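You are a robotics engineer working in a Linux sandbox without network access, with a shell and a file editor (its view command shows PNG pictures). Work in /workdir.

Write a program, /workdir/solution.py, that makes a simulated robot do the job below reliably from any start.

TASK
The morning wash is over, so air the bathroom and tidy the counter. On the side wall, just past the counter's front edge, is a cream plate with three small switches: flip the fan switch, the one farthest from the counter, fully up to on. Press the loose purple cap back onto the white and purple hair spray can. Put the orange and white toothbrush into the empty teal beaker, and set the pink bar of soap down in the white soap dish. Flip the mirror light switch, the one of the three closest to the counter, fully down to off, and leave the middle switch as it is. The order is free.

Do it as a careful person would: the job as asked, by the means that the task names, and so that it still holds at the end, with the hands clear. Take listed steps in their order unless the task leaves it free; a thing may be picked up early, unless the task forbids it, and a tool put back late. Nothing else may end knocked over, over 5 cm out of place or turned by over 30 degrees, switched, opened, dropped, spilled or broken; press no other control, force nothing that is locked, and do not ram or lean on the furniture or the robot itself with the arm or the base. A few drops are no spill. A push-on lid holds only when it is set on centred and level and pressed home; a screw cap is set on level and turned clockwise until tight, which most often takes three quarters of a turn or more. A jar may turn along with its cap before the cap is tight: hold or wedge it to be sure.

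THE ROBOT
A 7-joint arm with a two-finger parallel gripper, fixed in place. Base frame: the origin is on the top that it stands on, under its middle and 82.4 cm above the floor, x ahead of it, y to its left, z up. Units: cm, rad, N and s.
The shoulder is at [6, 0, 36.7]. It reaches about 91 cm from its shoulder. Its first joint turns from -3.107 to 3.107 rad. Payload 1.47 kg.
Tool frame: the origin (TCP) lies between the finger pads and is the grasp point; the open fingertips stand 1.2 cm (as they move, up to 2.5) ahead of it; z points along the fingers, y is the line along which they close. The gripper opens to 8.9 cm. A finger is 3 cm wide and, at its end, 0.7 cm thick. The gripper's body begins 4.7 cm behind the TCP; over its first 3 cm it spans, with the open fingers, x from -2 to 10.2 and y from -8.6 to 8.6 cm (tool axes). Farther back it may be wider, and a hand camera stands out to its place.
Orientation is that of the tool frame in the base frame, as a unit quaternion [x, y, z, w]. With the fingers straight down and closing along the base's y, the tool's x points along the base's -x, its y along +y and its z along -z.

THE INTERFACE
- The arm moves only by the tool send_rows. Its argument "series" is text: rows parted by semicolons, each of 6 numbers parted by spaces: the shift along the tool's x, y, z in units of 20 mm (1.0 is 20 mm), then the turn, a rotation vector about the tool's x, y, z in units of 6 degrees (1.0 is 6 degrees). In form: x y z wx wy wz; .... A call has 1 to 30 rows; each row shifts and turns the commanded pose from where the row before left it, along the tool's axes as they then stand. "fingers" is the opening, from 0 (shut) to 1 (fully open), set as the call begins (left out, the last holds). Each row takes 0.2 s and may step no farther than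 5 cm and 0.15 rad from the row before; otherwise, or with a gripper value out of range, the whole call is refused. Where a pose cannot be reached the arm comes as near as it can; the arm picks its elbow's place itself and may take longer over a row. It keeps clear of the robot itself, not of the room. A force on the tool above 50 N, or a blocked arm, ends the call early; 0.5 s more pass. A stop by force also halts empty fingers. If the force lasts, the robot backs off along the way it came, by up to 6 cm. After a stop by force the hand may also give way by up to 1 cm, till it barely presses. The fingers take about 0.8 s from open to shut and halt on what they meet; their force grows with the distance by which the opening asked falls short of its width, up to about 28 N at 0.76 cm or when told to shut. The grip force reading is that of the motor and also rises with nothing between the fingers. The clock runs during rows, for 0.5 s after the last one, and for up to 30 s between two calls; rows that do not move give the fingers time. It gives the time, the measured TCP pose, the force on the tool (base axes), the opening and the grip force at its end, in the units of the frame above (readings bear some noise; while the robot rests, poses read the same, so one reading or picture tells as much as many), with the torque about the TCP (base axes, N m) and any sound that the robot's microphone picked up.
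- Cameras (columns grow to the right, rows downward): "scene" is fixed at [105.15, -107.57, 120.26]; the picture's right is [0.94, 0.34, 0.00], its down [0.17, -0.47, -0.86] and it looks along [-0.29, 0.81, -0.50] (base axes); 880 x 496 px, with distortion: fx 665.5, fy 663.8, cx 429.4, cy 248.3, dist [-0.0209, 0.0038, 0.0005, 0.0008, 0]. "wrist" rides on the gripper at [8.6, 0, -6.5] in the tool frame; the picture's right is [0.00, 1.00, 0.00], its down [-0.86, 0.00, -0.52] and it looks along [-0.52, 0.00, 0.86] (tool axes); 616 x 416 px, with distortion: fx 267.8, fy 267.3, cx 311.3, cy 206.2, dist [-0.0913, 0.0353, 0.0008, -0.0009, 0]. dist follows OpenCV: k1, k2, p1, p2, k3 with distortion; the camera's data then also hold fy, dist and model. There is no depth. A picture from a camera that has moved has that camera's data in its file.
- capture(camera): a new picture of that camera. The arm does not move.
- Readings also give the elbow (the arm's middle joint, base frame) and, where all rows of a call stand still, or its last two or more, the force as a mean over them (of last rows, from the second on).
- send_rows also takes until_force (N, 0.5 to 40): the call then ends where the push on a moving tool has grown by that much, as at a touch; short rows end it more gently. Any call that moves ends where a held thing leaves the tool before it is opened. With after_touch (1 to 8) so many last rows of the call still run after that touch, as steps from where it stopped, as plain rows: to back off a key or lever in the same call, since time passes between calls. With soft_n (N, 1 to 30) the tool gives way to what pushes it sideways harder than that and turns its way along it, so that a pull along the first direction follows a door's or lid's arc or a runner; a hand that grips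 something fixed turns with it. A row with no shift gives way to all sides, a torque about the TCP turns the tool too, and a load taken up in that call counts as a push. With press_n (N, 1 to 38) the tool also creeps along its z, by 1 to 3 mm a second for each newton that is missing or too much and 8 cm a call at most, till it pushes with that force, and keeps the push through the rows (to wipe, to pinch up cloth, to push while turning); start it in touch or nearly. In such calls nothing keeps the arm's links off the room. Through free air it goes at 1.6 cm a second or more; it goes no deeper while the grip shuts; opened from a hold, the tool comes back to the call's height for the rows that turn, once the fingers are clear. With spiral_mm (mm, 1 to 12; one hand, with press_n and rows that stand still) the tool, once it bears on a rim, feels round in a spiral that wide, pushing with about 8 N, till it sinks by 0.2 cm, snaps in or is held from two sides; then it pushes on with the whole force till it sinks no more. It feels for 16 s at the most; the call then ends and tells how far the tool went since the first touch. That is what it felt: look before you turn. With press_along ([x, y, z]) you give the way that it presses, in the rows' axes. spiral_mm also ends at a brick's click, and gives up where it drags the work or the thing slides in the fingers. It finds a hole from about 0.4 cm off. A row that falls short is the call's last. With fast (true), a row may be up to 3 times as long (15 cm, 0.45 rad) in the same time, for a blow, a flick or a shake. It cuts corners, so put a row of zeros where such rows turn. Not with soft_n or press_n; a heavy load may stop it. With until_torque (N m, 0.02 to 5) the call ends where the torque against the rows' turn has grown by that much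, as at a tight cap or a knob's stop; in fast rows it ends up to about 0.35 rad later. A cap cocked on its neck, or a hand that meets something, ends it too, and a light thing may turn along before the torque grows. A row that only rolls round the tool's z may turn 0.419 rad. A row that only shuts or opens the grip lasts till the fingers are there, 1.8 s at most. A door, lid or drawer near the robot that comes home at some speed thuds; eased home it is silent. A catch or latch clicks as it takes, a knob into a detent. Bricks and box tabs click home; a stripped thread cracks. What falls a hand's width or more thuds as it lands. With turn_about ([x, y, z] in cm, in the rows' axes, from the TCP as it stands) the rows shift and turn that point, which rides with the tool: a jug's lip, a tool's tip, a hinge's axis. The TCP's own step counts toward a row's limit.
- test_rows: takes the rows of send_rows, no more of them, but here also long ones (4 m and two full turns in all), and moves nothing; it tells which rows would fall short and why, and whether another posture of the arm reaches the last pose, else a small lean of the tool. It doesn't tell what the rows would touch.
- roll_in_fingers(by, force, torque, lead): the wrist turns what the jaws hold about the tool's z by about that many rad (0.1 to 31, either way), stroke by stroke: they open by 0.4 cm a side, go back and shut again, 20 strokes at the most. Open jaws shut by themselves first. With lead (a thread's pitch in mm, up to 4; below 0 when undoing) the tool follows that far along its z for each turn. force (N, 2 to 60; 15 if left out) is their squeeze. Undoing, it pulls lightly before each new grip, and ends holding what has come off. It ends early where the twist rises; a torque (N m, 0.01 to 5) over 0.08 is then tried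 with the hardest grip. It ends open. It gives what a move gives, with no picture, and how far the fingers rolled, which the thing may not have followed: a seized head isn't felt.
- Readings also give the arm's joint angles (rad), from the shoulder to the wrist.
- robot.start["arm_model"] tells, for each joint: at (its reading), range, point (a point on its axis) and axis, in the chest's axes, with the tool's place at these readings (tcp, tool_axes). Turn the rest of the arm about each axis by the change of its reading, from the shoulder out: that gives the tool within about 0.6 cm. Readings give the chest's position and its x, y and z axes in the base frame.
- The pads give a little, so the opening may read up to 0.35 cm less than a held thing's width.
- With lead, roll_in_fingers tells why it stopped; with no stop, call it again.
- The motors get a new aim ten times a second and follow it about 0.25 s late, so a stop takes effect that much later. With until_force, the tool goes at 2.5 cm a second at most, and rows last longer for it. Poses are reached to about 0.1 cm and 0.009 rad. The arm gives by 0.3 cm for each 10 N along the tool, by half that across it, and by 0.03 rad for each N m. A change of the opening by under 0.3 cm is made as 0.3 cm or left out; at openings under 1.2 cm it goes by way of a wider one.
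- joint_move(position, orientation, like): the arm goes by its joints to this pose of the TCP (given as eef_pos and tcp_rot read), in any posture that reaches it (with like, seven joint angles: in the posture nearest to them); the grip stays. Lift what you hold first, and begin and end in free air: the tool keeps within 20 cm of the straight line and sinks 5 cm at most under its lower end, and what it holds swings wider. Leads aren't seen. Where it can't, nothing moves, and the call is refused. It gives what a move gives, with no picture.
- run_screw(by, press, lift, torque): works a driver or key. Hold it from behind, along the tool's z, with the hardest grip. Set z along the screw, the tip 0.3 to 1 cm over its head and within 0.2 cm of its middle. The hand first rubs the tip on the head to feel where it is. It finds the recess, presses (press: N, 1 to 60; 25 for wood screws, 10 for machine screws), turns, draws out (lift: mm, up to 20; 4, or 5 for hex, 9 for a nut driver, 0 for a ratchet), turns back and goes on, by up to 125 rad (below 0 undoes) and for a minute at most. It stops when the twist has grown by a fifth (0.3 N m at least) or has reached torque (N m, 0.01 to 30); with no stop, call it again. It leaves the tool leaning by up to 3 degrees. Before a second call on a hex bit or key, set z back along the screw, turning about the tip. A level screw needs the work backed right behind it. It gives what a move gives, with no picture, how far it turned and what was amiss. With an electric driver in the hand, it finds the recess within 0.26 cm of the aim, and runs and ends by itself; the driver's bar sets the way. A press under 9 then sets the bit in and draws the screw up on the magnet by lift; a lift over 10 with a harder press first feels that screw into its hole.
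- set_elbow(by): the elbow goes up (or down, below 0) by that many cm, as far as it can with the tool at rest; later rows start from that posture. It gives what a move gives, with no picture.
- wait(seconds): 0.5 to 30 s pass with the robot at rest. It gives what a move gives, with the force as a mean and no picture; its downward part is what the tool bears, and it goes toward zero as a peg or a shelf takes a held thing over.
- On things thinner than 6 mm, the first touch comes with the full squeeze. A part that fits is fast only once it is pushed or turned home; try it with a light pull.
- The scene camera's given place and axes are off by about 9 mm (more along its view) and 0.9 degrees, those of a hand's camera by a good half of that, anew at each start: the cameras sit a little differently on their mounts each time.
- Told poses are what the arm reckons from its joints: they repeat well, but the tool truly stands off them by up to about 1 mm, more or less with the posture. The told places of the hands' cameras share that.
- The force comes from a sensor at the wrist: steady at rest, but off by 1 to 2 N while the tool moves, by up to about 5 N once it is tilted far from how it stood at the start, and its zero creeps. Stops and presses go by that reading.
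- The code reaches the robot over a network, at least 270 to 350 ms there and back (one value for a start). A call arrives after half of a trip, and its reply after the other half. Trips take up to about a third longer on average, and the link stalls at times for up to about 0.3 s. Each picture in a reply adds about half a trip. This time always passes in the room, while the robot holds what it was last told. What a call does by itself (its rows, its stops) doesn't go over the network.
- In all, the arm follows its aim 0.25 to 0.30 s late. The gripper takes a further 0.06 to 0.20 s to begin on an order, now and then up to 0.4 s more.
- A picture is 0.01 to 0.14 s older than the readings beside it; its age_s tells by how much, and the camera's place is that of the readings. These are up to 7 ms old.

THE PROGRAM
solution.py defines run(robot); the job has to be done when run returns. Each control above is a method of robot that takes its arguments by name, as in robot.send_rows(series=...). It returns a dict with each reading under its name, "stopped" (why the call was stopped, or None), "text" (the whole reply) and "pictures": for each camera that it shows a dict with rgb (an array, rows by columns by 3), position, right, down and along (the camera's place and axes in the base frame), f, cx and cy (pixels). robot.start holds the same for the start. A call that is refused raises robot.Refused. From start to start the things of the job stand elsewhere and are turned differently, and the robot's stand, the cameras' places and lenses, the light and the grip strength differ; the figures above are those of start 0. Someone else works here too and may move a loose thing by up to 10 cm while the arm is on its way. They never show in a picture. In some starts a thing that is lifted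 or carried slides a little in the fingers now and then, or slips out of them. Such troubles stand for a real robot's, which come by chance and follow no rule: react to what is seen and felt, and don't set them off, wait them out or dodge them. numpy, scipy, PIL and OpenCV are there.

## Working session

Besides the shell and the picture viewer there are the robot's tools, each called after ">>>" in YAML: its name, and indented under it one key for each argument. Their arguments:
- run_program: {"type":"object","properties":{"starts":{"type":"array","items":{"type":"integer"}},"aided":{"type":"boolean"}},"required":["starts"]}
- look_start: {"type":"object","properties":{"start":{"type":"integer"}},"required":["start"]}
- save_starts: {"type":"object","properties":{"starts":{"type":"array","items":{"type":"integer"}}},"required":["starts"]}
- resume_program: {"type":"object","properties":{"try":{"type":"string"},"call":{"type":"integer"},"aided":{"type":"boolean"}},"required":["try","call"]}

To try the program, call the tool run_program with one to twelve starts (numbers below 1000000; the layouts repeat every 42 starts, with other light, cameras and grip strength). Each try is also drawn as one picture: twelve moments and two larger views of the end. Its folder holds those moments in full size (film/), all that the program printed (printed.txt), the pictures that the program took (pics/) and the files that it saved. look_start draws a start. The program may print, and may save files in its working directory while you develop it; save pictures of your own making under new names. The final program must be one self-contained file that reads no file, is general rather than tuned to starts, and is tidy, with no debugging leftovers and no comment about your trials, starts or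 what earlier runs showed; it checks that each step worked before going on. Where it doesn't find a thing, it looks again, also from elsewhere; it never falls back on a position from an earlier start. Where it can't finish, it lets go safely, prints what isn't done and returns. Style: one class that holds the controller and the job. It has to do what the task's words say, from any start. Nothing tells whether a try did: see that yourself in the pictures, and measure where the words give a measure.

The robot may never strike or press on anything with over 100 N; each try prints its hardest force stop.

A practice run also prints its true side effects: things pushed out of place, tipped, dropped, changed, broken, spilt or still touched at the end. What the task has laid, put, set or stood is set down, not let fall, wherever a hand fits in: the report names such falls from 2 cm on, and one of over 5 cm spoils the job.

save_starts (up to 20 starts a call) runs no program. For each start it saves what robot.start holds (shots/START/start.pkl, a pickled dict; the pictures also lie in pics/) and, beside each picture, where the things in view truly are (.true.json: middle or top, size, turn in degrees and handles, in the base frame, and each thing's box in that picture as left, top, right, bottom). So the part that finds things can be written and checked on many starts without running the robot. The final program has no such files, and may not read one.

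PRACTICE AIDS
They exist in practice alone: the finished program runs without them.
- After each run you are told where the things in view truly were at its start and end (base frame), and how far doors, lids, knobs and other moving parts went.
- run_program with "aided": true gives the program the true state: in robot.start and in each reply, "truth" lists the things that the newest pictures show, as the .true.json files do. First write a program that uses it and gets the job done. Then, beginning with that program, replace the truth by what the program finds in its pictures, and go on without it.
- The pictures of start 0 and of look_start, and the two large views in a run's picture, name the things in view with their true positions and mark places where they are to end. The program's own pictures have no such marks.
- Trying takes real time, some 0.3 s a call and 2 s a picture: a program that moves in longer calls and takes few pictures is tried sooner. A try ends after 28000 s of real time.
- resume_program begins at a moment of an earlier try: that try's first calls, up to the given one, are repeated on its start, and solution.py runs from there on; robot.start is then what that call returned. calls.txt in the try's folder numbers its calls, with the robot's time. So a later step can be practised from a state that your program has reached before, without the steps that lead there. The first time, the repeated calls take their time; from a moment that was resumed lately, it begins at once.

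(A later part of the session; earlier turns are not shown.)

```bash
cd /workdir && cat > dev/ush.py <<'E'
import sys,glob,cv2,numpy as np
r,t0,t1=sys.argv[1],float(sys.argv[2]),float(sys.argv[3]); k=int(sys.argv[4]) if len(sys.argv)>4 else 1
T=[float(l.split()[1]) for l in open(f'/workdir/runs/{r}/calls.txt') if 'capture' in l]
F=[(t,f) for t,f in zip(T,sorted(glob.glob(f'/workdir/runs/{r}/pics/*_wrist.png'))[1:]) if t0<=t<=t1][::k][:30]
ims=[]
for t,f in F:
    im=cv2.resize(cv2.imread(f),(246,166),interpolation=cv2.INTER_AREA); cv2.putText(im,f'{f[-13:-10]} {t:.0f}s',(3,14),0,.45,(0,255,255),1); ims.append(im)
while len(ims)%6: ims.append(ims[0]*0)
cv2.imwrite('/workdir/view/a.png',np.vstack([np.hstack(ims[i:i+6]) for i in range(0,len(ims),6)]))
E
python3 - <<'E'
import glob,json
r='054_start110'
C=[l.split() for l in open(f'runs/{r}/calls.txt')]
caps=[c for c in C if c[3]=='capture']
F=sorted(glob.glob(f'runs/{r}/pics/*_wrist.png'))[1:]
m={int(c[0]):f[-13:-10] for c,f in zip(caps,F)}; inv={int(v):k for k,v in m.items()}
for a,b in ((209,223),(283,291),(406,423),(528,548)):
    print(' | '.join(f"{c[0]} {c[1]} {c[3][:5]}{'#'+m[int(c[0])] if int(c[0]) in m else ''}" for c in C[inv[a]-1:inv[b]])); print()
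E
```

```text
175 324.5 captu#209 | 176 327.1 send_ | 177 328.5 wait | 178 329.9 send_ | 179 331.2 wait | 180 333.3 send_ | 181 334.6 wait | 182 336.7 send_ | 183 338.0 wait | 184 341.2 send_ | 185 343.0 joint | 186 344.4 wait | 187 344.7 captu#223

243 436.6 captu#283 | 244 438.9 send_ | 245 440.9 send_ | 246 442.3 wait | 247 444.4 send_ | 248 445.7 wait | 249 447.6 joint | 250 448.9 wait | 251 449.3 captu#291

359 621.8 captu#406 | 360 624.6 send_ | 361 625.9 wait | 362 627.4 send_ | 363 628.7 wait | 364 630.7 send_ | 365 632.1 wait | 366 634.2 send_ | 367 635.5 wait | 368 637.9 send_ | 369 639.2 send_ | 370 640.5 wait | 371 642.2 joint | 372 643.5 wait | 373 643.9 captu#420 | 374 646.6 joint | 375 647.9 wait | 376 648.3 captu#423

476 811.2 captu#528 | 477 814.0 send_ | 478 815.3 wait | 479 816.8 send_ | 480 818.2 wait | 481 820.3 send_ | 482 821.6 wait | 483 823.7 send_ | 484 825.0 wait | 485 826.7 send_ | 486 828.7 send_ | 487 830.1 wait | 488 831.9 send_ | 489 833.3 wait | 490 835.3 joint | 491 837.1 joint | 492 838.5 wait | 493 838.8 captu#545 | 494 840.9 joint | 495 842.2 wait | 496 842.6 captu#548
```

>>> run_program:
  starts: [112,113,114,115,116,117,118,119,120,121,122,123]

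```text
start 112: the program ran to its end; ended at 459 s after 248 calls; force stops 0; side effects: none; picture: runs/055_start112/film.png
truly, at the start (base frame, cm): fan switch middle [88.4, 29.6, 32.0], turned to -26.0 degrees (shut -26.0, open 26.0); hair spray can middle [64.1, 37.3, 7.7], turned 131.0 degrees; toothbrush middle [51.2, 36.8, 0.8], turned 119.0 degrees; tooth beaker middle [39.0, 35.2, 5.0], turned -72.0 degrees; bar of soap middle [28.9, 10.2, 1.5], turned -166.0 degrees; soap dish middle [29.0, 27.6, 1.2], turned 45.0 degrees; mirror light switch middle [81.9, 36.1, 33.2], turned to 26.0 degrees (shut -26.0, open 26.0)
truly, at the end (base frame, cm): fan switch middle [88.4, 29.6, 33.2], turned to 26.0 degrees (shut -26.0, open 26.0); hair spray can middle [64.3, 37.2, 7.7], turned 131.0 degrees; toothbrush middle [37.8, 33.8, 9.0], turned -121.0 degrees; tooth beaker middle [39.0, 35.2, 5.0], turned -72.0 degrees; bar of soap middle [29.1, 27.4, 2.4], turned 45.0 degrees; soap dish middle [29.0, 27.6, 1.2], turned 45.0 degrees; mirror light switch middle [81.9, 36.1, 32.0], turned to -26.0 degrees (shut -26.0, open 26.0); hairbrush middle [20.4, 34.0, 2.0], turned 49.0 degrees; hair dryer middle [7.8, 45.4, 2.6], turned -9.0 degrees; lid middle [64.3, 37.2, 14.4], turned 26.0 degrees; dryer nozzle middle [6.9, 33.4, 2.8], turned -9.0 degrees; hair dryer cord middle [27.9, 61.2, 1.8]; hair dryer switch middle [6.5, 48.4, 2.3], slid to -0.0 (shut 0.0, open 3.0); refill cap middle [-6.0, 41.4, 18.9], turned 39.0 degrees; hair dryer plug middle [47.4, 68.6, 19.6], turned -45.0 degrees; top right drawer middle [41.0, 45.2, -15.2], slid to 0.0 (shut 0.0, open 42.0)
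truly, parts that move: fan switch turns from -26 (shut) to 26 (open) degrees: -26 at the start, -26 to 26 on the way, 26 at the end; mirror light switch turns from -26 (shut) to 26 (open) degrees: 26 at the start, -26 to 26 on the way, -26 at the end; hair dryer switch slides from 0 (shut) to 30 (open) mm: -0 at the start, -0 to -0 on the way, -0 at the end; ceiling light switch turns from -26 (shut) to 26 (open) degrees: 26 at the start, 26 to 26 on the way, 26 at the end; top right drawer slides from 0 (shut) to 420 (open) mm: 0 at the start, 0 to 0 on the way, 0 at the end; right cupboard door turns from 0 (shut) to 105 (open) degrees: 0 at the start, 0 to 0 on the way, 0 at the end; middle right drawer slides from 0 (shut) to 420 (open) mm: 0 at the start, 0 to 0 on the way, 0 at the end
The job is done.

start 113: the program ran to its end; ended at 428 s after 238 calls; force stops 0; side effects: none; picture: runs/055_start113/film.png
truly, at the start (base frame, cm): fan switch middle [73.4, -46.6, 32.0], turned to -26.0 degrees (shut -26.0, open 26.0); hair spray can middle [60.0, -18.3, 7.7], turned 29.0 degrees; toothbrush middle [51.6, -15.3, 0.8], turned 79.0 degrees; tooth beaker middle [43.1, -10.7, 5.0], turned 81.0 degrees; bar of soap middle [1.8, -19.9, 1.5], turned 112.0 degrees; soap dish middle [26.3, -20.2, 1.2], turned 178.0 degrees; mirror light switch middle [73.4, -37.4, 33.2], turned to 26.0 degrees (shut -26.0, open 26.0)
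truly, at the end (base frame, cm): hair spray can middle [59.9, -18.5, 7.7], turned 29.0 degrees; toothbrush middle [41.7, -9.5, 9.0], turned 141.0 degrees; tooth beaker middle [43.1, -10.7, 5.0], turned 80.0 degrees; bar of soap middle [26.4, -20.2, 2.4], turned 178.0 degrees; soap dish middle [26.3, -20.2, 1.2], turned 178.0 degrees; mirror light switch middle [73.4, -37.4, 32.0], turned to -26.0 degrees (shut -26.0, open 26.0); lid middle [59.9, -18.5, 14.4], turned 0.0 degrees; hairbrush middle [28.5, 4.6, 2.0], turned 4.0 degrees; hair dryer middle [27.6, 21.6, 2.6], turned -54.0 degrees; hair dryer cord middle [53.0, 18.5, 1.8]; dryer nozzle middle [18.5, 13.7, 2.8], turned -54.0 degrees; top right drawer middle [50.9, -2.1, -15.2], slid to 0.0 (shut 0.0, open 42.0); hair dryer switch middle [28.8, 24.6, 2.3], slid to -0.0 (shut 0.0, open 3.0)
truly, parts that move: fan switch turns from -26 (shut) to 26 (open) degrees: -26 at the start, -26 to 26 on the way, 26 at the end; mirror light switch turns from -26 (shut) to 26 (open) degrees: 26 at the start, -26 to 26 on the way, -26 at the end; toothbrush button slides from 0 (shut) to 2 (open) mm: -0 at the start, -0 to -0 on the way, -0 at the end; ceiling light switch turns from -26 (shut) to 26 (open) degrees: 26 at the start, 26 to 26 on the way, 26 at the end; top right drawer slides from 0 (shut) to 420 (open) mm: 0 at the start, 0 to 0 on the way, 0 at the end; hair dryer switch slides from 0 (shut) to 30 (open) mm: -0 at the start, -0 to -0 on the way, -0 at the end; shampoo bottle flip lid turns from 0 (shut) to 150 (open) degrees: -0 at the start, -0 to -0 on the way, -0 at the end; right cupboard door turns from 0 (shut) to 105 (open) degrees: 0 at the start, 0 to 0 on the way, 0 at the end
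The job is done.

start 114: the program ran to its end; ended at 449 s after 255 calls; force stops 0; side effects: none; picture: runs/055_start114/film.png
truly, at the start (base frame, cm): fan switch middle [83.4, -36.6, 32.0], turned to -26.0 degrees (shut -26.0, open 26.0); hair spray can middle [80.3, -0.8, 7.7], turned 38.0 degrees; toothbrush middle [61.2, -5.0, 0.8], turned 131.0 degrees; tooth beaker middle [59.9, 10.4, 5.0], turned 172.0 degrees; bar of soap middle [31.7, -7.7, 1.5], turned -125.0 degrees; soap dish middle [40.0, 4.0, 1.2], turned 0.0 degrees; mirror light switch middle [83.4, -27.4, 33.2], turned to 26.0 degrees (shut -26.0, open 26.0)
truly, at the end (base frame, cm): fan switch middle [83.4, -36.6, 33.2], turned to 26.0 degrees (shut -26.0, open 26.0); hair spray can middle [80.4, -0.8, 7.7], turned 38.0 degrees; toothbrush middle [59.0, 12.0, 9.0], turned 122.0 degrees; tooth beaker middle [59.9, 10.4, 5.0], turned 172.0 degrees; bar of soap middle [40.1, 3.9, 2.4], turned -179.0 degrees; soap dish middle [40.0, 4.0, 1.2], turned 0.0 degrees; mirror light switch middle [83.4, -27.4, 32.0], turned to -26.0 degrees (shut -26.0, open 26.0); hair dryer cord middle [63.0, 28.5, 1.8]; hair dryer plug middle [82.0, 20.0, 19.6], turned -90.0 degrees; hairbrush middle [38.5, 14.6, 2.0], turned 4.0 degrees; hair dryer middle [37.6, 31.6, 2.6], turned -54.0 degrees; lid middle [80.4, -0.8, 14.4], turned -95.0 degrees; hair dryer switch middle [38.8, 34.6, 2.3], slid to -0.0 (shut 0.0, open 3.0); toothbrush head middle [64.0, 48.7, 20.4], turned 0.0 degrees; toothbrush button middle [64.0, 47.6, 11.8], slid to -0.0 (shut 0.0, open 0.2); toothbrush charger plug middle [82.0, 40.0, 19.6], turned -90.0 degrees
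truly, parts that move: fan switch turns from -26 (shut) to 26 (open) degrees: -26 at the start, -26 to 26 on the way, 26 at the end; mirror light switch turns from -26 (shut) to 26 (open) degrees: 26 at the start, -26 to 26 on the way, -26 at the end; hair dryer switch slides from 0 (shut) to 30 (open) mm: -0 at the start, -0 to -0 on the way, -0 at the end; ceiling light switch turns from -26 (shut) to 26 (open) degrees: 26 at the start, 26 to 26 on the way, 26 at the end; top right drawer slides from 0 (shut) to 420 (open) mm: 0 at the start, 0 to 0 on the way, 0 at the end; right cupboard door turns from 0 (shut) to 105 (open) degrees: 0 at the start, 0 to 0 on the way, 0 at the end; toothbrush button slides from 0 (shut) to 2 (open) mm: -0 at the start, -0 to -0 on the way, -0 at the end; middle right drawer slides from 0 (shut) to 420 (open) mm: 0 at the start, 0 to 0 on the way, 0 at the end
The job is done.

start 115: the program ran to its end; ended at 435 s after 230 calls; force stops 0; side effects: none; picture: runs/055_start115/film.png
truly, at the start (base frame, cm): fan switch middle [93.4, -36.6, 32.0], turned to -26.0 degrees (shut -26.0, open 26.0); hair spray can middle [66.3, 7.0, 7.7], turned 58.0 degrees; toothbrush middle [54.6, -4.6, 0.8], turned -160.0 degrees; tooth beaker middle [89.0, -3.6, 5.0], turned -87.0 degrees; bar of soap middle [21.7, -10.7, 1.5], turned -38.0 degrees; soap dish middle [28.7, 10.9, 1.2], turned 87.0 degrees; mirror light switch middle [93.4, -27.4, 33.2], turned to 26.0 degrees (shut -26.0, open 26.0)
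truly, at the end (base frame, cm): fan switch middle [93.4, -36.6, 33.2], turned to 25.4 degrees (shut -26.0, open 26.0); hair spray can middle [66.2, 7.0, 7.7], turned 57.0 degrees; toothbrush middle [91.2, -4.2, 9.5], turned -8.0 degrees; tooth beaker middle [89.0, -3.6, 5.0], turned -87.0 degrees; bar of soap middle [28.8, 11.0, 2.4], turned 85.0 degrees; soap dish middle [28.8, 10.9, 1.2], turned 87.0 degrees; mirror light switch middle [93.4, -27.4, 32.0], turned to -26.0 degrees (shut -26.0, open 26.0); lid middle [66.2, 7.0, 14.4], turned 0.0 degrees; ceiling light switch middle [93.4, -32.0, 33.2], turned to 26.0 degrees (shut -26.0, open 26.0); hair dryer cord middle [73.0, 28.5, 1.8]; hairbrush middle [48.5, 14.6, 2.0], turned 4.0 degrees; top right drawer middle [70.9, 7.9, -15.2], slid to 0.0 (shut 0.0, open 42.0)
truly, parts that move: fan switch turns from -26 (shut) to 26 (open) degrees: -26 at the start, -26 to 26 on the way, 25.4 at the end; mirror light switch turns from -26 (shut) to 26 (open) degrees: 26 at the start, -26 to 26 on the way, -26 at the end; hair dryer switch slides from 0 (shut) to 30 (open) mm: -0 at the start, -0 to -0 on the way, -0 at the end; ceiling light switch turns from -26 (shut) to 26 (open) degrees: 26 at the start, 26 to 26 on the way, 26 at the end; right cupboard door turns from 0 (shut) to 105 (open) degrees: 0 at the start, 0 to 0 on the way, 0 at the end; left cupboard door turns from 0 (shut) to 105 (open) degrees: 0 at the start, 0 to 0 on the way, 0 at the end; shampoo bottle flip lid turns from 0 (shut) to 150 (open) degrees: -0 at the start, -0 to -0 on the way, -0 at the end; top right drawer slides from 0 (shut) to 420 (open) mm: 0 at the start, 0 to 0 on the way, 0 at the end
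The job is done.

start 116: the program ran to its end; ended at 593 s after 325 calls; force stops 0; side effects: none; picture: runs/055_start116/film.png
truly, at the start (base frame, cm): fan switch middle [84.9, 33.1, 32.0], turned to -26.0 degrees (shut -26.0, open 26.0); hair spray can middle [59.2, 52.2, 7.7], turned -145.0 degrees; toothbrush middle [50.0, 33.9, 0.8], turned -145.0 degrees; tooth beaker middle [39.5, 48.6, 5.0], turned -141.0 degrees; bar of soap middle [20.4, 7.1, 1.5], turned 120.0 degrees; soap dish middle [27.2, 23.0, 1.2], turned -53.0 degrees; mirror light switch middle [78.4, 39.6, 33.2], turned to 26.0 degrees (shut -26.0, open 26.0)
truly, at the end (base frame, cm): fan switch middle [84.9, 33.1, 33.2], turned to 26.0 degrees (shut -26.0, open 26.0); hair spray can middle [59.3, 52.4, 7.7], turned -145.0 degrees; toothbrush middle [37.8, 49.1, 9.0], turned 160.0 degrees; tooth beaker middle [39.5, 48.6, 5.0], turned -141.0 degrees; bar of soap middle [27.1, 23.4, 2.4], turned -53.0 degrees; soap dish middle [27.2, 23.0, 1.2], turned -53.0 degrees; mirror light switch middle [78.4, 39.6, 32.0], turned to -25.9 degrees (shut -26.0, open 26.0); hairbrush middle [16.9, 37.5, 2.0], turned 49.0 degrees; lid middle [59.3, 52.4, 14.4], turned 175.0 degrees; hair dryer plug middle [43.8, 72.1, 19.6], turned -45.0 degrees; hair dryer cord middle [24.4, 64.7, 1.8]; hair dryer middle [4.2, 49.0, 2.6], turned -9.0 degrees; dryer nozzle middle [3.4, 36.9, 2.8], turned -9.0 degrees; top right drawer middle [37.5, 48.7, -15.2], slid to 0.0 (shut 0.0, open 42.0); toothbrush head middle [10.8, 79.7, 20.4], turned 45.0 degrees; toothbrush charger plug middle [29.7, 86.2, 19.6], turned -45.0 degrees
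truly, parts that move: fan switch turns from -26 (shut) to 26 (open) degrees: -26 at the start, -26 to 26 on the way, 26 at the end; mirror light switch turns from -26 (shut) to 26 (open) degrees: 26 at the start, -25.9 to 26 on the way, -25.9 at the end; ceiling light switch turns from -26 (shut) to 26 (open) degrees: 26 at the start, 26 to 26 on the way, 26 at the end; top right drawer slides from 0 (shut) to 420 (open) mm: 0 at the start, 0 to 0 on the way, 0 at the end; right cupboard door turns from 0 (shut) to 105 (open) degrees: 0 at the start, 0 to 0 on the way, 0 at the end; hair dryer switch slides from 0 (shut) to 30 (open) mm: -0 at the start, -0 to -0 on the way, -0 at the end; middle right drawer slides from 0 (shut) to 420 (open) mm: 0 at the start, 0 to 0 on the way, 0 at the end
The job is done.

start 117: the program ran to its end; ended at 452 s after 247 calls; force stops 0; side effects: none; picture: runs/055_start117/film.png
truly, at the start (base frame, cm): fan switch middle [92.0, 40.2, 32.0], turned to -26.0 degrees (shut -26.0, open 26.0); hair spray can middle [67.9, 51.6, 7.7], turned 99.0 degrees; toothbrush middle [48.7, 29.7, 0.8], turned 56.0 degrees; tooth beaker middle [41.0, 43.9, 5.0], turned -125.0 degrees; bar of soap middle [33.5, 36.3, 1.5], turned 89.0 degrees; soap dish middle [22.2, 18.7, 1.2], turned -169.0 degrees; mirror light switch middle [85.5, 46.7, 33.2], turned to 26.0 degrees (shut -26.0, open 26.0); refill cap middle [-2.5, 52.0, 18.9], turned 39.0 degrees
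truly, at the end (base frame, cm): fan switch middle [92.0, 40.2, 33.2], turned to 25.7 degrees (shut -26.0, open 26.0); hair spray can middle [67.9, 51.6, 7.7], turned 99.0 degrees; toothbrush middle [42.1, 45.4, 9.0], turned 60.0 degrees; tooth beaker middle [40.9, 43.9, 5.0], turned -125.0 degrees; bar of soap middle [22.2, 18.7, 2.5], turned -169.0 degrees; soap dish middle [22.2, 18.7, 1.2], turned -170.0 degrees; mirror light switch middle [85.5, 46.7, 32.0], turned to -26.0 degrees (shut -26.0, open 26.0); hairbrush middle [24.0, 44.6, 2.0], turned 49.0 degrees; lid middle [67.9, 51.6, 14.4], turned 34.0 degrees; hair dryer middle [11.3, 56.0, 2.6], turned -9.0 degrees; dryer nozzle middle [10.4, 44.0, 2.8], turned -9.0 degrees; hair dryer cord middle [31.5, 71.8, 1.8]; hair dryer switch middle [10.1, 59.0, 2.3], slid to -0.0 (shut 0.0, open 3.0); hair dryer plug middle [50.9, 79.2, 19.6], turned -45.0 degrees; top right drawer middle [44.6, 55.8, -15.2], slid to 0.0 (shut 0.0, open 42.0)
truly, parts that move: fan switch turns from -26 (shut) to 26 (open) degrees: -26 at the start, -26 to 26 on the way, 25.7 at the end; mirror light switch turns from -26 (shut) to 26 (open) degrees: 26 at the start, -26 to 26 on the way, -26 at the end; hair dryer switch slides from 0 (shut) to 30 (open) mm: -0 at the start, -0 to -0 on the way, -0 at the end; ceiling light switch turns from -26 (shut) to 26 (open) degrees: 26 at the start, 26 to 26 on the way, 26 at the end; top right drawer slides from 0 (shut) to 420 (open) mm: 0 at the start, 0 to 0 on the way, 0 at the end; middle right drawer slides from 0 (shut) to 420 (open) mm: 0 at the start, 0 to 0 on the way, 0 at the end
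The job is done.

start 118: the program ran to its end; ended at 563 s after 303 calls; force stops 0; side effects: none; picture: runs/055_start118/film.png
truly, at the start (base frame, cm): fan switch middle [92.0, 40.2, 32.0], turned to -26.0 degrees (shut -26.0, open 26.0); hair spray can middle [66.3, 55.2, 7.7], turned 134.0 degrees; toothbrush middle [42.8, 33.9, 0.8], turned 33.0 degrees; tooth beaker middle [46.0, 52.4, 5.0], turned -124.0 degrees; bar of soap middle [23.2, 17.2, 1.5], turned -104.0 degrees; soap dish middle [32.5, 38.2, 1.2], turned 45.0 degrees
truly, at the end (base frame, cm): hair spray can middle [66.4, 55.2, 7.7], turned 134.0 degrees; toothbrush middle [47.1, 53.9, 9.0], turned 61.0 degrees; tooth beaker middle [46.0, 52.4, 5.0], turned -124.0 degrees; bar of soap middle [32.6, 38.3, 2.4], turned -134.0 degrees; soap dish middle [32.5, 38.2, 1.2], turned 45.0 degrees; mirror light switch middle [85.5, 46.7, 32.0], turned to -26.0 degrees (shut -26.0, open 26.0); lid middle [66.4, 55.2, 14.4], turned 45.0 degrees; hairbrush middle [24.0, 44.6, 2.0], turned 49.0 degrees; hair dryer plug middle [50.9, 79.2, 19.6], turned -45.0 degrees; hair dryer cord middle [31.5, 71.8, 1.8]; hair dryer middle [11.3, 56.0, 2.6], turned -9.0 degrees; top right drawer middle [44.6, 55.8, -15.2], slid to 0.0 (shut 0.0, open 42.0); dryer nozzle middle [10.4, 44.0, 2.8], turned -9.0 degrees; hair dryer switch middle [10.1, 59.0, 2.3], slid to -0.0 (shut 0.0, open 3.0)
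truly, parts that move: fan switch turns from -26 (shut) to 26 (open) degrees: -26 at the start, -26 to 26 on the way, 25.4 at the end; mirror light switch turns from -26 (shut) to 26 (open) degrees: 26 at the start, -26 to 26 on the way, -26 at the end; ceiling light switch turns from -26 (shut) to 26 (open) degrees: 26 at the start, 26 to 26 on the way, 26 at the end; right cupboard door turns from 0 (shut) to 105 (open) degrees: 0 at the start, 0 to 0 on the way, 0 at the end; top right drawer slides from 0 (shut) to 420 (open) mm: 0 at the start, 0 to 0 on the way, 0 at the end; middle right drawer slides from 0 (shut) to 420 (open) mm: 0 at the start, 0 to 0 on the way, 0 at the end; hair dryer switch slides from 0 (shut) to 30 (open) mm: -0 at the start, -0 to -0 on the way, -0 at the end
The job is done.

start 119: the program ran to its end; ended at 417 s after 238 calls; force stops 0; side effects: none; picture: runs/055_start119/film.png
truly, at the start (base frame, cm): fan switch middle [88.4, 29.6, 32.0], turned to -26.0 degrees (shut -26.0, open 26.0); hair spray can middle [40.9, 32.8, 7.7], turned -167.0 degrees; toothbrush middle [32.2, 10.7, 0.8], turned 92.0 degrees; tooth beaker middle [45.1, 41.9, 5.0], turned 45.0 degrees; bar of soap middle [22.6, -0.2, 1.5], turned -52.0 degrees; soap dish middle [29.0, 27.6, 1.2], turned 45.0 degrees; mirror light switch middle [81.9, 36.1, 33.2], turned to 26.0 degrees (shut -26.0, open 26.0)
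truly, at the end (base frame, cm): fan switch middle [88.4, 29.6, 33.2], turned to 26.0 degrees (shut -26.0, open 26.0); hair spray can middle [40.6, 32.5, 7.7], turned -166.0 degrees; toothbrush middle [46.0, 40.3, 9.0], turned -53.0 degrees; tooth beaker middle [45.0, 41.9, 5.0], turned 45.0 degrees; bar of soap middle [29.3, 27.7, 2.4], turned -135.0 degrees; soap dish middle [29.0, 27.6, 1.2], turned 45.0 degrees; mirror light switch middle [81.9, 36.1, 32.0], turned to -26.0 degrees (shut -26.0, open 26.0); lid middle [40.6, 32.5, 14.4], turned 56.0 degrees; hairbrush middle [20.4, 34.0, 2.0], turned 49.0 degrees; hair dryer plug middle [47.4, 68.6, 19.6], turned -45.0 degrees; hair dryer cord middle [27.9, 61.2, 1.8]; hair dryer middle [7.8, 45.4, 2.6], turned -9.0 degrees; ceiling light switch middle [85.2, 32.8, 33.2], turned to 26.0 degrees (shut -26.0, open 26.0); top right drawer middle [41.0, 45.2, -15.2], slid to 0.0 (shut 0.0, open 42.0); dryer nozzle middle [6.9, 33.4, 2.8], turned -9.0 degrees
truly, parts that move: fan switch turns from -26 (shut) to 26 (open) degrees: -26 at the start, -26 to 26 on the way, 26 at the end; mirror light switch turns from -26 (shut) to 26 (open) degrees: 26 at the start, -26 to 26 on the way, -26 at the end; hair dryer switch slides from 0 (shut) to 30 (open) mm: -0 at the start, -0 to -0 on the way, -0 at the end; ceiling light switch turns from -26 (shut) to 26 (open) degrees: 26 at the start, 26 to 26 on the way, 26 at the end; top right drawer slides from 0 (shut) to 420 (open) mm: 0 at the start, 0 to 0 on the way, 0 at the end; right cupboard door turns from 0 (shut) to 105 (open) degrees: 0 at the start, 0 to 0 on the way, 0 at the end; middle right drawer slides from 0 (shut) to 420 (open) mm: 0 at the start, 0 to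 0 on the way, 0 at the end
The job is done.

start 120: the program ran to its end; ended at 549 s after 300 calls; force stops 0; side effects: none; picture: runs/055_start120/film.png
truly, at the start (base frame, cm): fan switch middle [93.4, -36.6, 32.0], turned to -26.0 degrees (shut -26.0, open 26.0); hair spray can middle [86.7, -10.5, 7.7], turned -32.0 degrees; toothbrush middle [68.3, -9.6, 0.8], turned 18.0 degrees; tooth beaker middle [70.0, 4.0, 5.0], turned -134.0 degrees; bar of soap middle [25.2, -4.2, 1.5], turned -153.0 degrees; soap dish middle [42.8, -2.9, 1.2], turned 50.0 degrees; mirror light switch middle [93.4, -27.4, 33.2], turned to 26.0 degrees (shut -26.0, open 26.0)
truly, at the end (base frame, cm): fan switch middle [93.4, -36.6, 33.2], turned to 25.6 degrees (shut -26.0, open 26.0); hair spray can middle [86.2, -10.7, 7.7], turned -32.0 degrees; toothbrush middle [71.8, 4.4, 9.0], turned 20.0 degrees; tooth beaker middle [70.0, 4.0, 5.0], turned -134.0 degrees; bar of soap middle [42.7, -2.8, 2.4], turned -133.0 degrees; soap dish middle [42.8, -2.9, 1.2], turned 50.0 degrees; mirror light switch middle [93.4, -27.4, 32.0], turned to -25.9 degrees (shut -26.0, open 26.0); lid middle [86.2, -10.7, 14.4], turned 1.0 degrees; hairbrush middle [48.5, 14.6, 2.0], turned 4.0 degrees; hair dryer plug middle [92.0, 20.0, 19.6], turned -90.0 degrees; hair dryer cord middle [73.0, 28.5, 1.8]; hair dryer middle [47.6, 31.6, 2.6], turned -54.0 degrees; dryer nozzle middle [38.5, 23.7, 2.8], turned -54.0 degrees; top right drawer middle [70.9, 7.9, -15.2], slid to 0.0 (shut 0.0, open 42.0); hair dryer switch middle [48.8, 34.6, 2.3], slid to -0.0 (shut 0.0, open 3.0)
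truly, parts that move: fan switch turns from -26 (shut) to 26 (open) degrees: -26 at the start, -26 to 26 on the way, 25.6 at the end; mirror light switch turns from -26 (shut) to 26 (open) degrees: 26 at the start, -25.9 to 26 on the way, -25.9 at the end; hair dryer switch slides from 0 (shut) to 30 (open) mm: -0 at the start, -0 to -0 on the way, -0 at the end; ceiling light switch turns from -26 (shut) to 26 (open) degrees: 26 at the start, 26 to 26 on the way, 26 at the end; top right drawer slides from 0 (shut) to 420 (open) mm: 0 at the start, 0 to 0 on the way, 0 at the end; right cupboard door turns from 0 (shut) to 105 (open) degrees: 0 at the start, 0 to 0 on the way, 0 at the end; middle right drawer slides from 0 (shut) to 420 (open) mm: 0 at the start, 0 to 0 on the way, 0 at the end
The job is done.

start 121: the program ran to its end; ended at 568 s after 314 calls; force stops 0; side effects: none; picture: runs/055_start121/film.png
truly, at the start (base frame, cm): fan switch middle [92.0, 40.2, 32.0], turned to -26.0 degrees (shut -26.0, open 26.0); hair spray can middle [63.6, 58.5, 7.7], turned 8.0 degrees; toothbrush middle [65.1, 45.3, 0.8], turned -132.0 degrees; tooth beaker middle [43.3, 56.0, 5.0], turned 104.0 degrees; bar of soap middle [24.5, 14.6, 1.5], turned 72.0 degrees; soap dish middle [32.5, 38.2, 1.2], turned 45.0 degrees; mirror light switch middle [85.5, 46.7, 33.2], turned to 26.0 degrees (shut -26.0, open 26.0)
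truly, at the end (base frame, cm): fan switch middle [92.0, 40.2, 33.2], turned to 25.7 degrees (shut -26.0, open 26.0); hair spray can middle [63.4, 58.2, 7.7], turned 8.0 degrees; toothbrush middle [42.1, 57.4, 9.0], turned 133.0 degrees; tooth beaker middle [43.3, 56.0, 5.0], turned 105.0 degrees; bar of soap middle [32.6, 38.2, 2.4], turned 44.0 degrees; soap dish middle [32.6, 38.1, 1.2], turned 45.0 degrees; mirror light switch middle [85.5, 46.7, 32.0], turned to -26.0 degrees (shut -26.0, open 26.0); hairbrush middle [24.0, 44.6, 2.0], turned 49.0 degrees; lid middle [63.4, 58.2, 14.4], turned 48.0 degrees; hair dryer cord middle [31.5, 71.8, 1.8]; hair dryer middle [11.3, 56.0, 2.6], turned -9.0 degrees; hair dryer plug middle [50.9, 79.2, 19.6], turned -45.0 degrees; hair dryer switch middle [10.1, 59.0, 2.3], slid to -0.0 (shut 0.0, open 3.0); dryer nozzle middle [10.4, 44.0, 2.8], turned -9.0 degrees; toothbrush head middle [17.9, 86.8, 20.4], turned 45.0 degrees; refill cap middle [-2.5, 52.0, 18.9], turned 39.0 degrees
truly, parts that move: fan switch turns from -26 (shut) to 26 (open) degrees: -26 at the start, -26 to 26 on the way, 25.7 at the end; mirror light switch turns from -26 (shut) to 26 (open) degrees: 26 at the start, -26 to 26 on the way, -26 at the end; ceiling light switch turns from -26 (shut) to 26 (open) degrees: 26 at the start, 26 to 26 on the way, 26 at the end; right cupboard door turns from 0 (shut) to 105 (open) degrees: 0 at the start, 0 to 0 on the way, 0 at the end; top right drawer slides from 0 (shut) to 420 (open) mm: 0 at the start, 0 to 0 on the way, 0 at the end; hair dryer switch slides from 0 (shut) to 30 (open) mm: -0 at the start, -0 to -0 on the way, -0 at the end; middle right drawer slides from 0 (shut) to 420 (open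) mm: 0 at the start, 0 to 0 on the way, 0 at the end; toothbrush button slides from 0 (shut) to 2 (open) mm: -0 at the start, -0 to -0 on the way, -0 at the end
The job is done.

start 122: the program ran to its end; ended at 433 s after 241 calls; force stops 0; side effects: none; picture: runs/055_start122/film.png
truly, at the start (base frame, cm): fan switch middle [93.4, -36.6, 32.0], turned to -26.0 degrees (shut -26.0, open 26.0); hair spray can middle [70.0, -0.9, 7.7], turned -2.0 degrees; toothbrush middle [61.7, -11.1, 0.8], turned 155.0 degrees; tooth beaker middle [60.7, 3.5, 5.0], turned -44.0 degrees; bar of soap middle [27.6, -6.2, 1.5], turned 123.0 degrees; soap dish middle [43.1, -8.0, 1.2], turned -69.0 degrees; mirror light switch middle [93.4, -27.4, 33.2], turned to 26.0 degrees (shut -26.0, open 26.0)
truly, at the end (base frame, cm): fan switch middle [93.4, -36.6, 33.2], turned to 25.9 degrees (shut -26.0, open 26.0); hair spray can middle [70.0, -1.0, 7.7], turned -2.0 degrees; toothbrush middle [60.7, 1.7, 9.0], turned -93.0 degrees; tooth beaker middle [60.7, 3.5, 5.0], turned -44.0 degrees; bar of soap middle [43.1, -8.1, 2.4], turned 111.0 degrees; soap dish middle [43.1, -8.0, 1.2], turned -69.0 degrees; mirror light switch middle [93.4, -27.4, 32.0], turned to -26.0 degrees (shut -26.0, open 26.0); lid middle [70.0, -1.0, 14.4], turned 0.0 degrees; hairbrush middle [48.5, 14.6, 2.0], turned 4.0 degrees; hair dryer middle [47.6, 31.6, 2.6], turned -54.0 degrees; dryer nozzle middle [38.5, 23.7, 2.8], turned -54.0 degrees; hair dryer plug middle [92.0, 20.0, 19.6], turned -90.0 degrees; hair dryer cord middle [73.0, 28.5, 1.8]; hair dryer switch middle [48.8, 34.6, 2.3], slid to -0.0 (shut 0.0, open 3.0); top right drawer middle [70.9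, 7.9, -15.2], slid to 0.0 (shut 0.0, open 42.0); refill cap middle [35.0, 38.5, 18.9], turned -6.0 degrees
truly, parts that move: fan switch turns from -26 (shut) to 26 (open) degrees: -26 at the start, -26 to 26 on the way, 25.9 at the end; mirror light switch turns from -26 (shut) to 26 (open) degrees: 26 at the start, -26 to 26 on the way, -26 at the end; hair dryer switch slides from 0 (shut) to 30 (open) mm: -0 at the start, -0 to -0 on the way, -0 at the end; ceiling light switch turns from -26 (shut) to 26 (open) degrees: 26 at the start, 26 to 26 on the way, 26 at the end; top right drawer slides from 0 (shut) to 420 (open) mm: 0 at the start, 0 to 0 on the way, 0 at the end; right cupboard door turns from 0 (shut) to 105 (open) degrees: 0 at the start, 0 to 0 on the way, 0 at the end; middle right drawer slides from 0 (shut) to 420 (open) mm: 0 at the start, 0 to 0 on the way, 0 at the end
The job is done.

start 123: the program ran to its end; ended at 498 s after 274 calls; force stops 0; side effects: none; picture: runs/055_start123/film.png
truly, at the start (base frame, cm): fan switch middle [29.6, -88.4, 32.0], turned to -26.0 degrees (shut -26.0, open 26.0); hair spray can middle [38.8, -63.6, 7.7], turned -104.0 degrees; toothbrush middle [36.1, -46.4, 0.8], turned -82.0 degrees; tooth beaker middle [51.8, -59.4, 5.0], turned 111.0 degrees; bar of soap middle [9.5, -18.0, 1.5], turned -103.0 degrees; soap dish middle [20.0, -26.6, 1.2], turned -160.0 degrees; mirror light switch middle [36.1, -81.9, 33.2], turned to 26.0 degrees (shut -26.0, open 26.0)
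truly, at the end (base frame, cm): fan switch middle [29.6, -88.4, 33.2], turned to 26.0 degrees (shut -26.0, open 26.0); hair spray can middle [38.7, -63.6, 7.7], turned -104.0 degrees; toothbrush middle [52.8, -60.5, 9.1], turned -44.0 degrees; tooth beaker middle [51.8, -59.4, 5.0], turned 111.0 degrees; bar of soap middle [19.9, -26.7, 2.5], turned -160.0 degrees; soap dish middle [20.0, -26.7, 1.2], turned -160.0 degrees; mirror light switch middle [36.1, -81.9, 32.0], turned to -26.0 degrees (shut -26.0, open 26.0); lid middle [38.7, -63.6, 14.4], turned -84.0 degrees; hair dryer plug middle [68.6, -47.3, 19.6], turned -135.0 degrees; ceiling light switch middle [32.9, -85.1, 33.2], turned to 26.0 degrees (shut -26.0, open 26.0); hair dryer cord middle [61.2, -27.9, 1.8]; hairbrush middle [34.0, -20.4, 2.0], turned -41.0 degrees; top right drawer middle [45.2, -41.0, -15.2], slid to 0.0 (shut 0.0, open 42.0); toothbrush charger plug middle [82.7, -33.2, 19.6], turned -135.0 degrees
truly, parts that move: fan switch turns from -26 (shut) to 26 (open) degrees: -26 at the start, -26 to 26 on the way, 26 at the end; mirror light switch turns from -26 (shut) to 26 (open) degrees: 26 at the start, -26 to 26 on the way, -26 at the end; hair dryer switch slides from 0 (shut) to 30 (open) mm: -0 at the start, -0 to -0 on the way, -0 at the end; ceiling light switch turns from -26 (shut) to 26 (open) degrees: 26 at the start, 26 to 26 on the way, 26 at the end; top right drawer slides from 0 (shut) to 420 (open) mm: 0 at the start, 0 to 0 on the way, 0 at the end; right cupboard door turns from 0 (shut) to 105 (open) degrees: 0 at the start, 0 to 0 on the way, 0 at the end; middle right drawer slides from 0 (shut) to 420 (open) mm: 0 at the start, 0 to 0 on the way, 0 at the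 end
The job is done.
```

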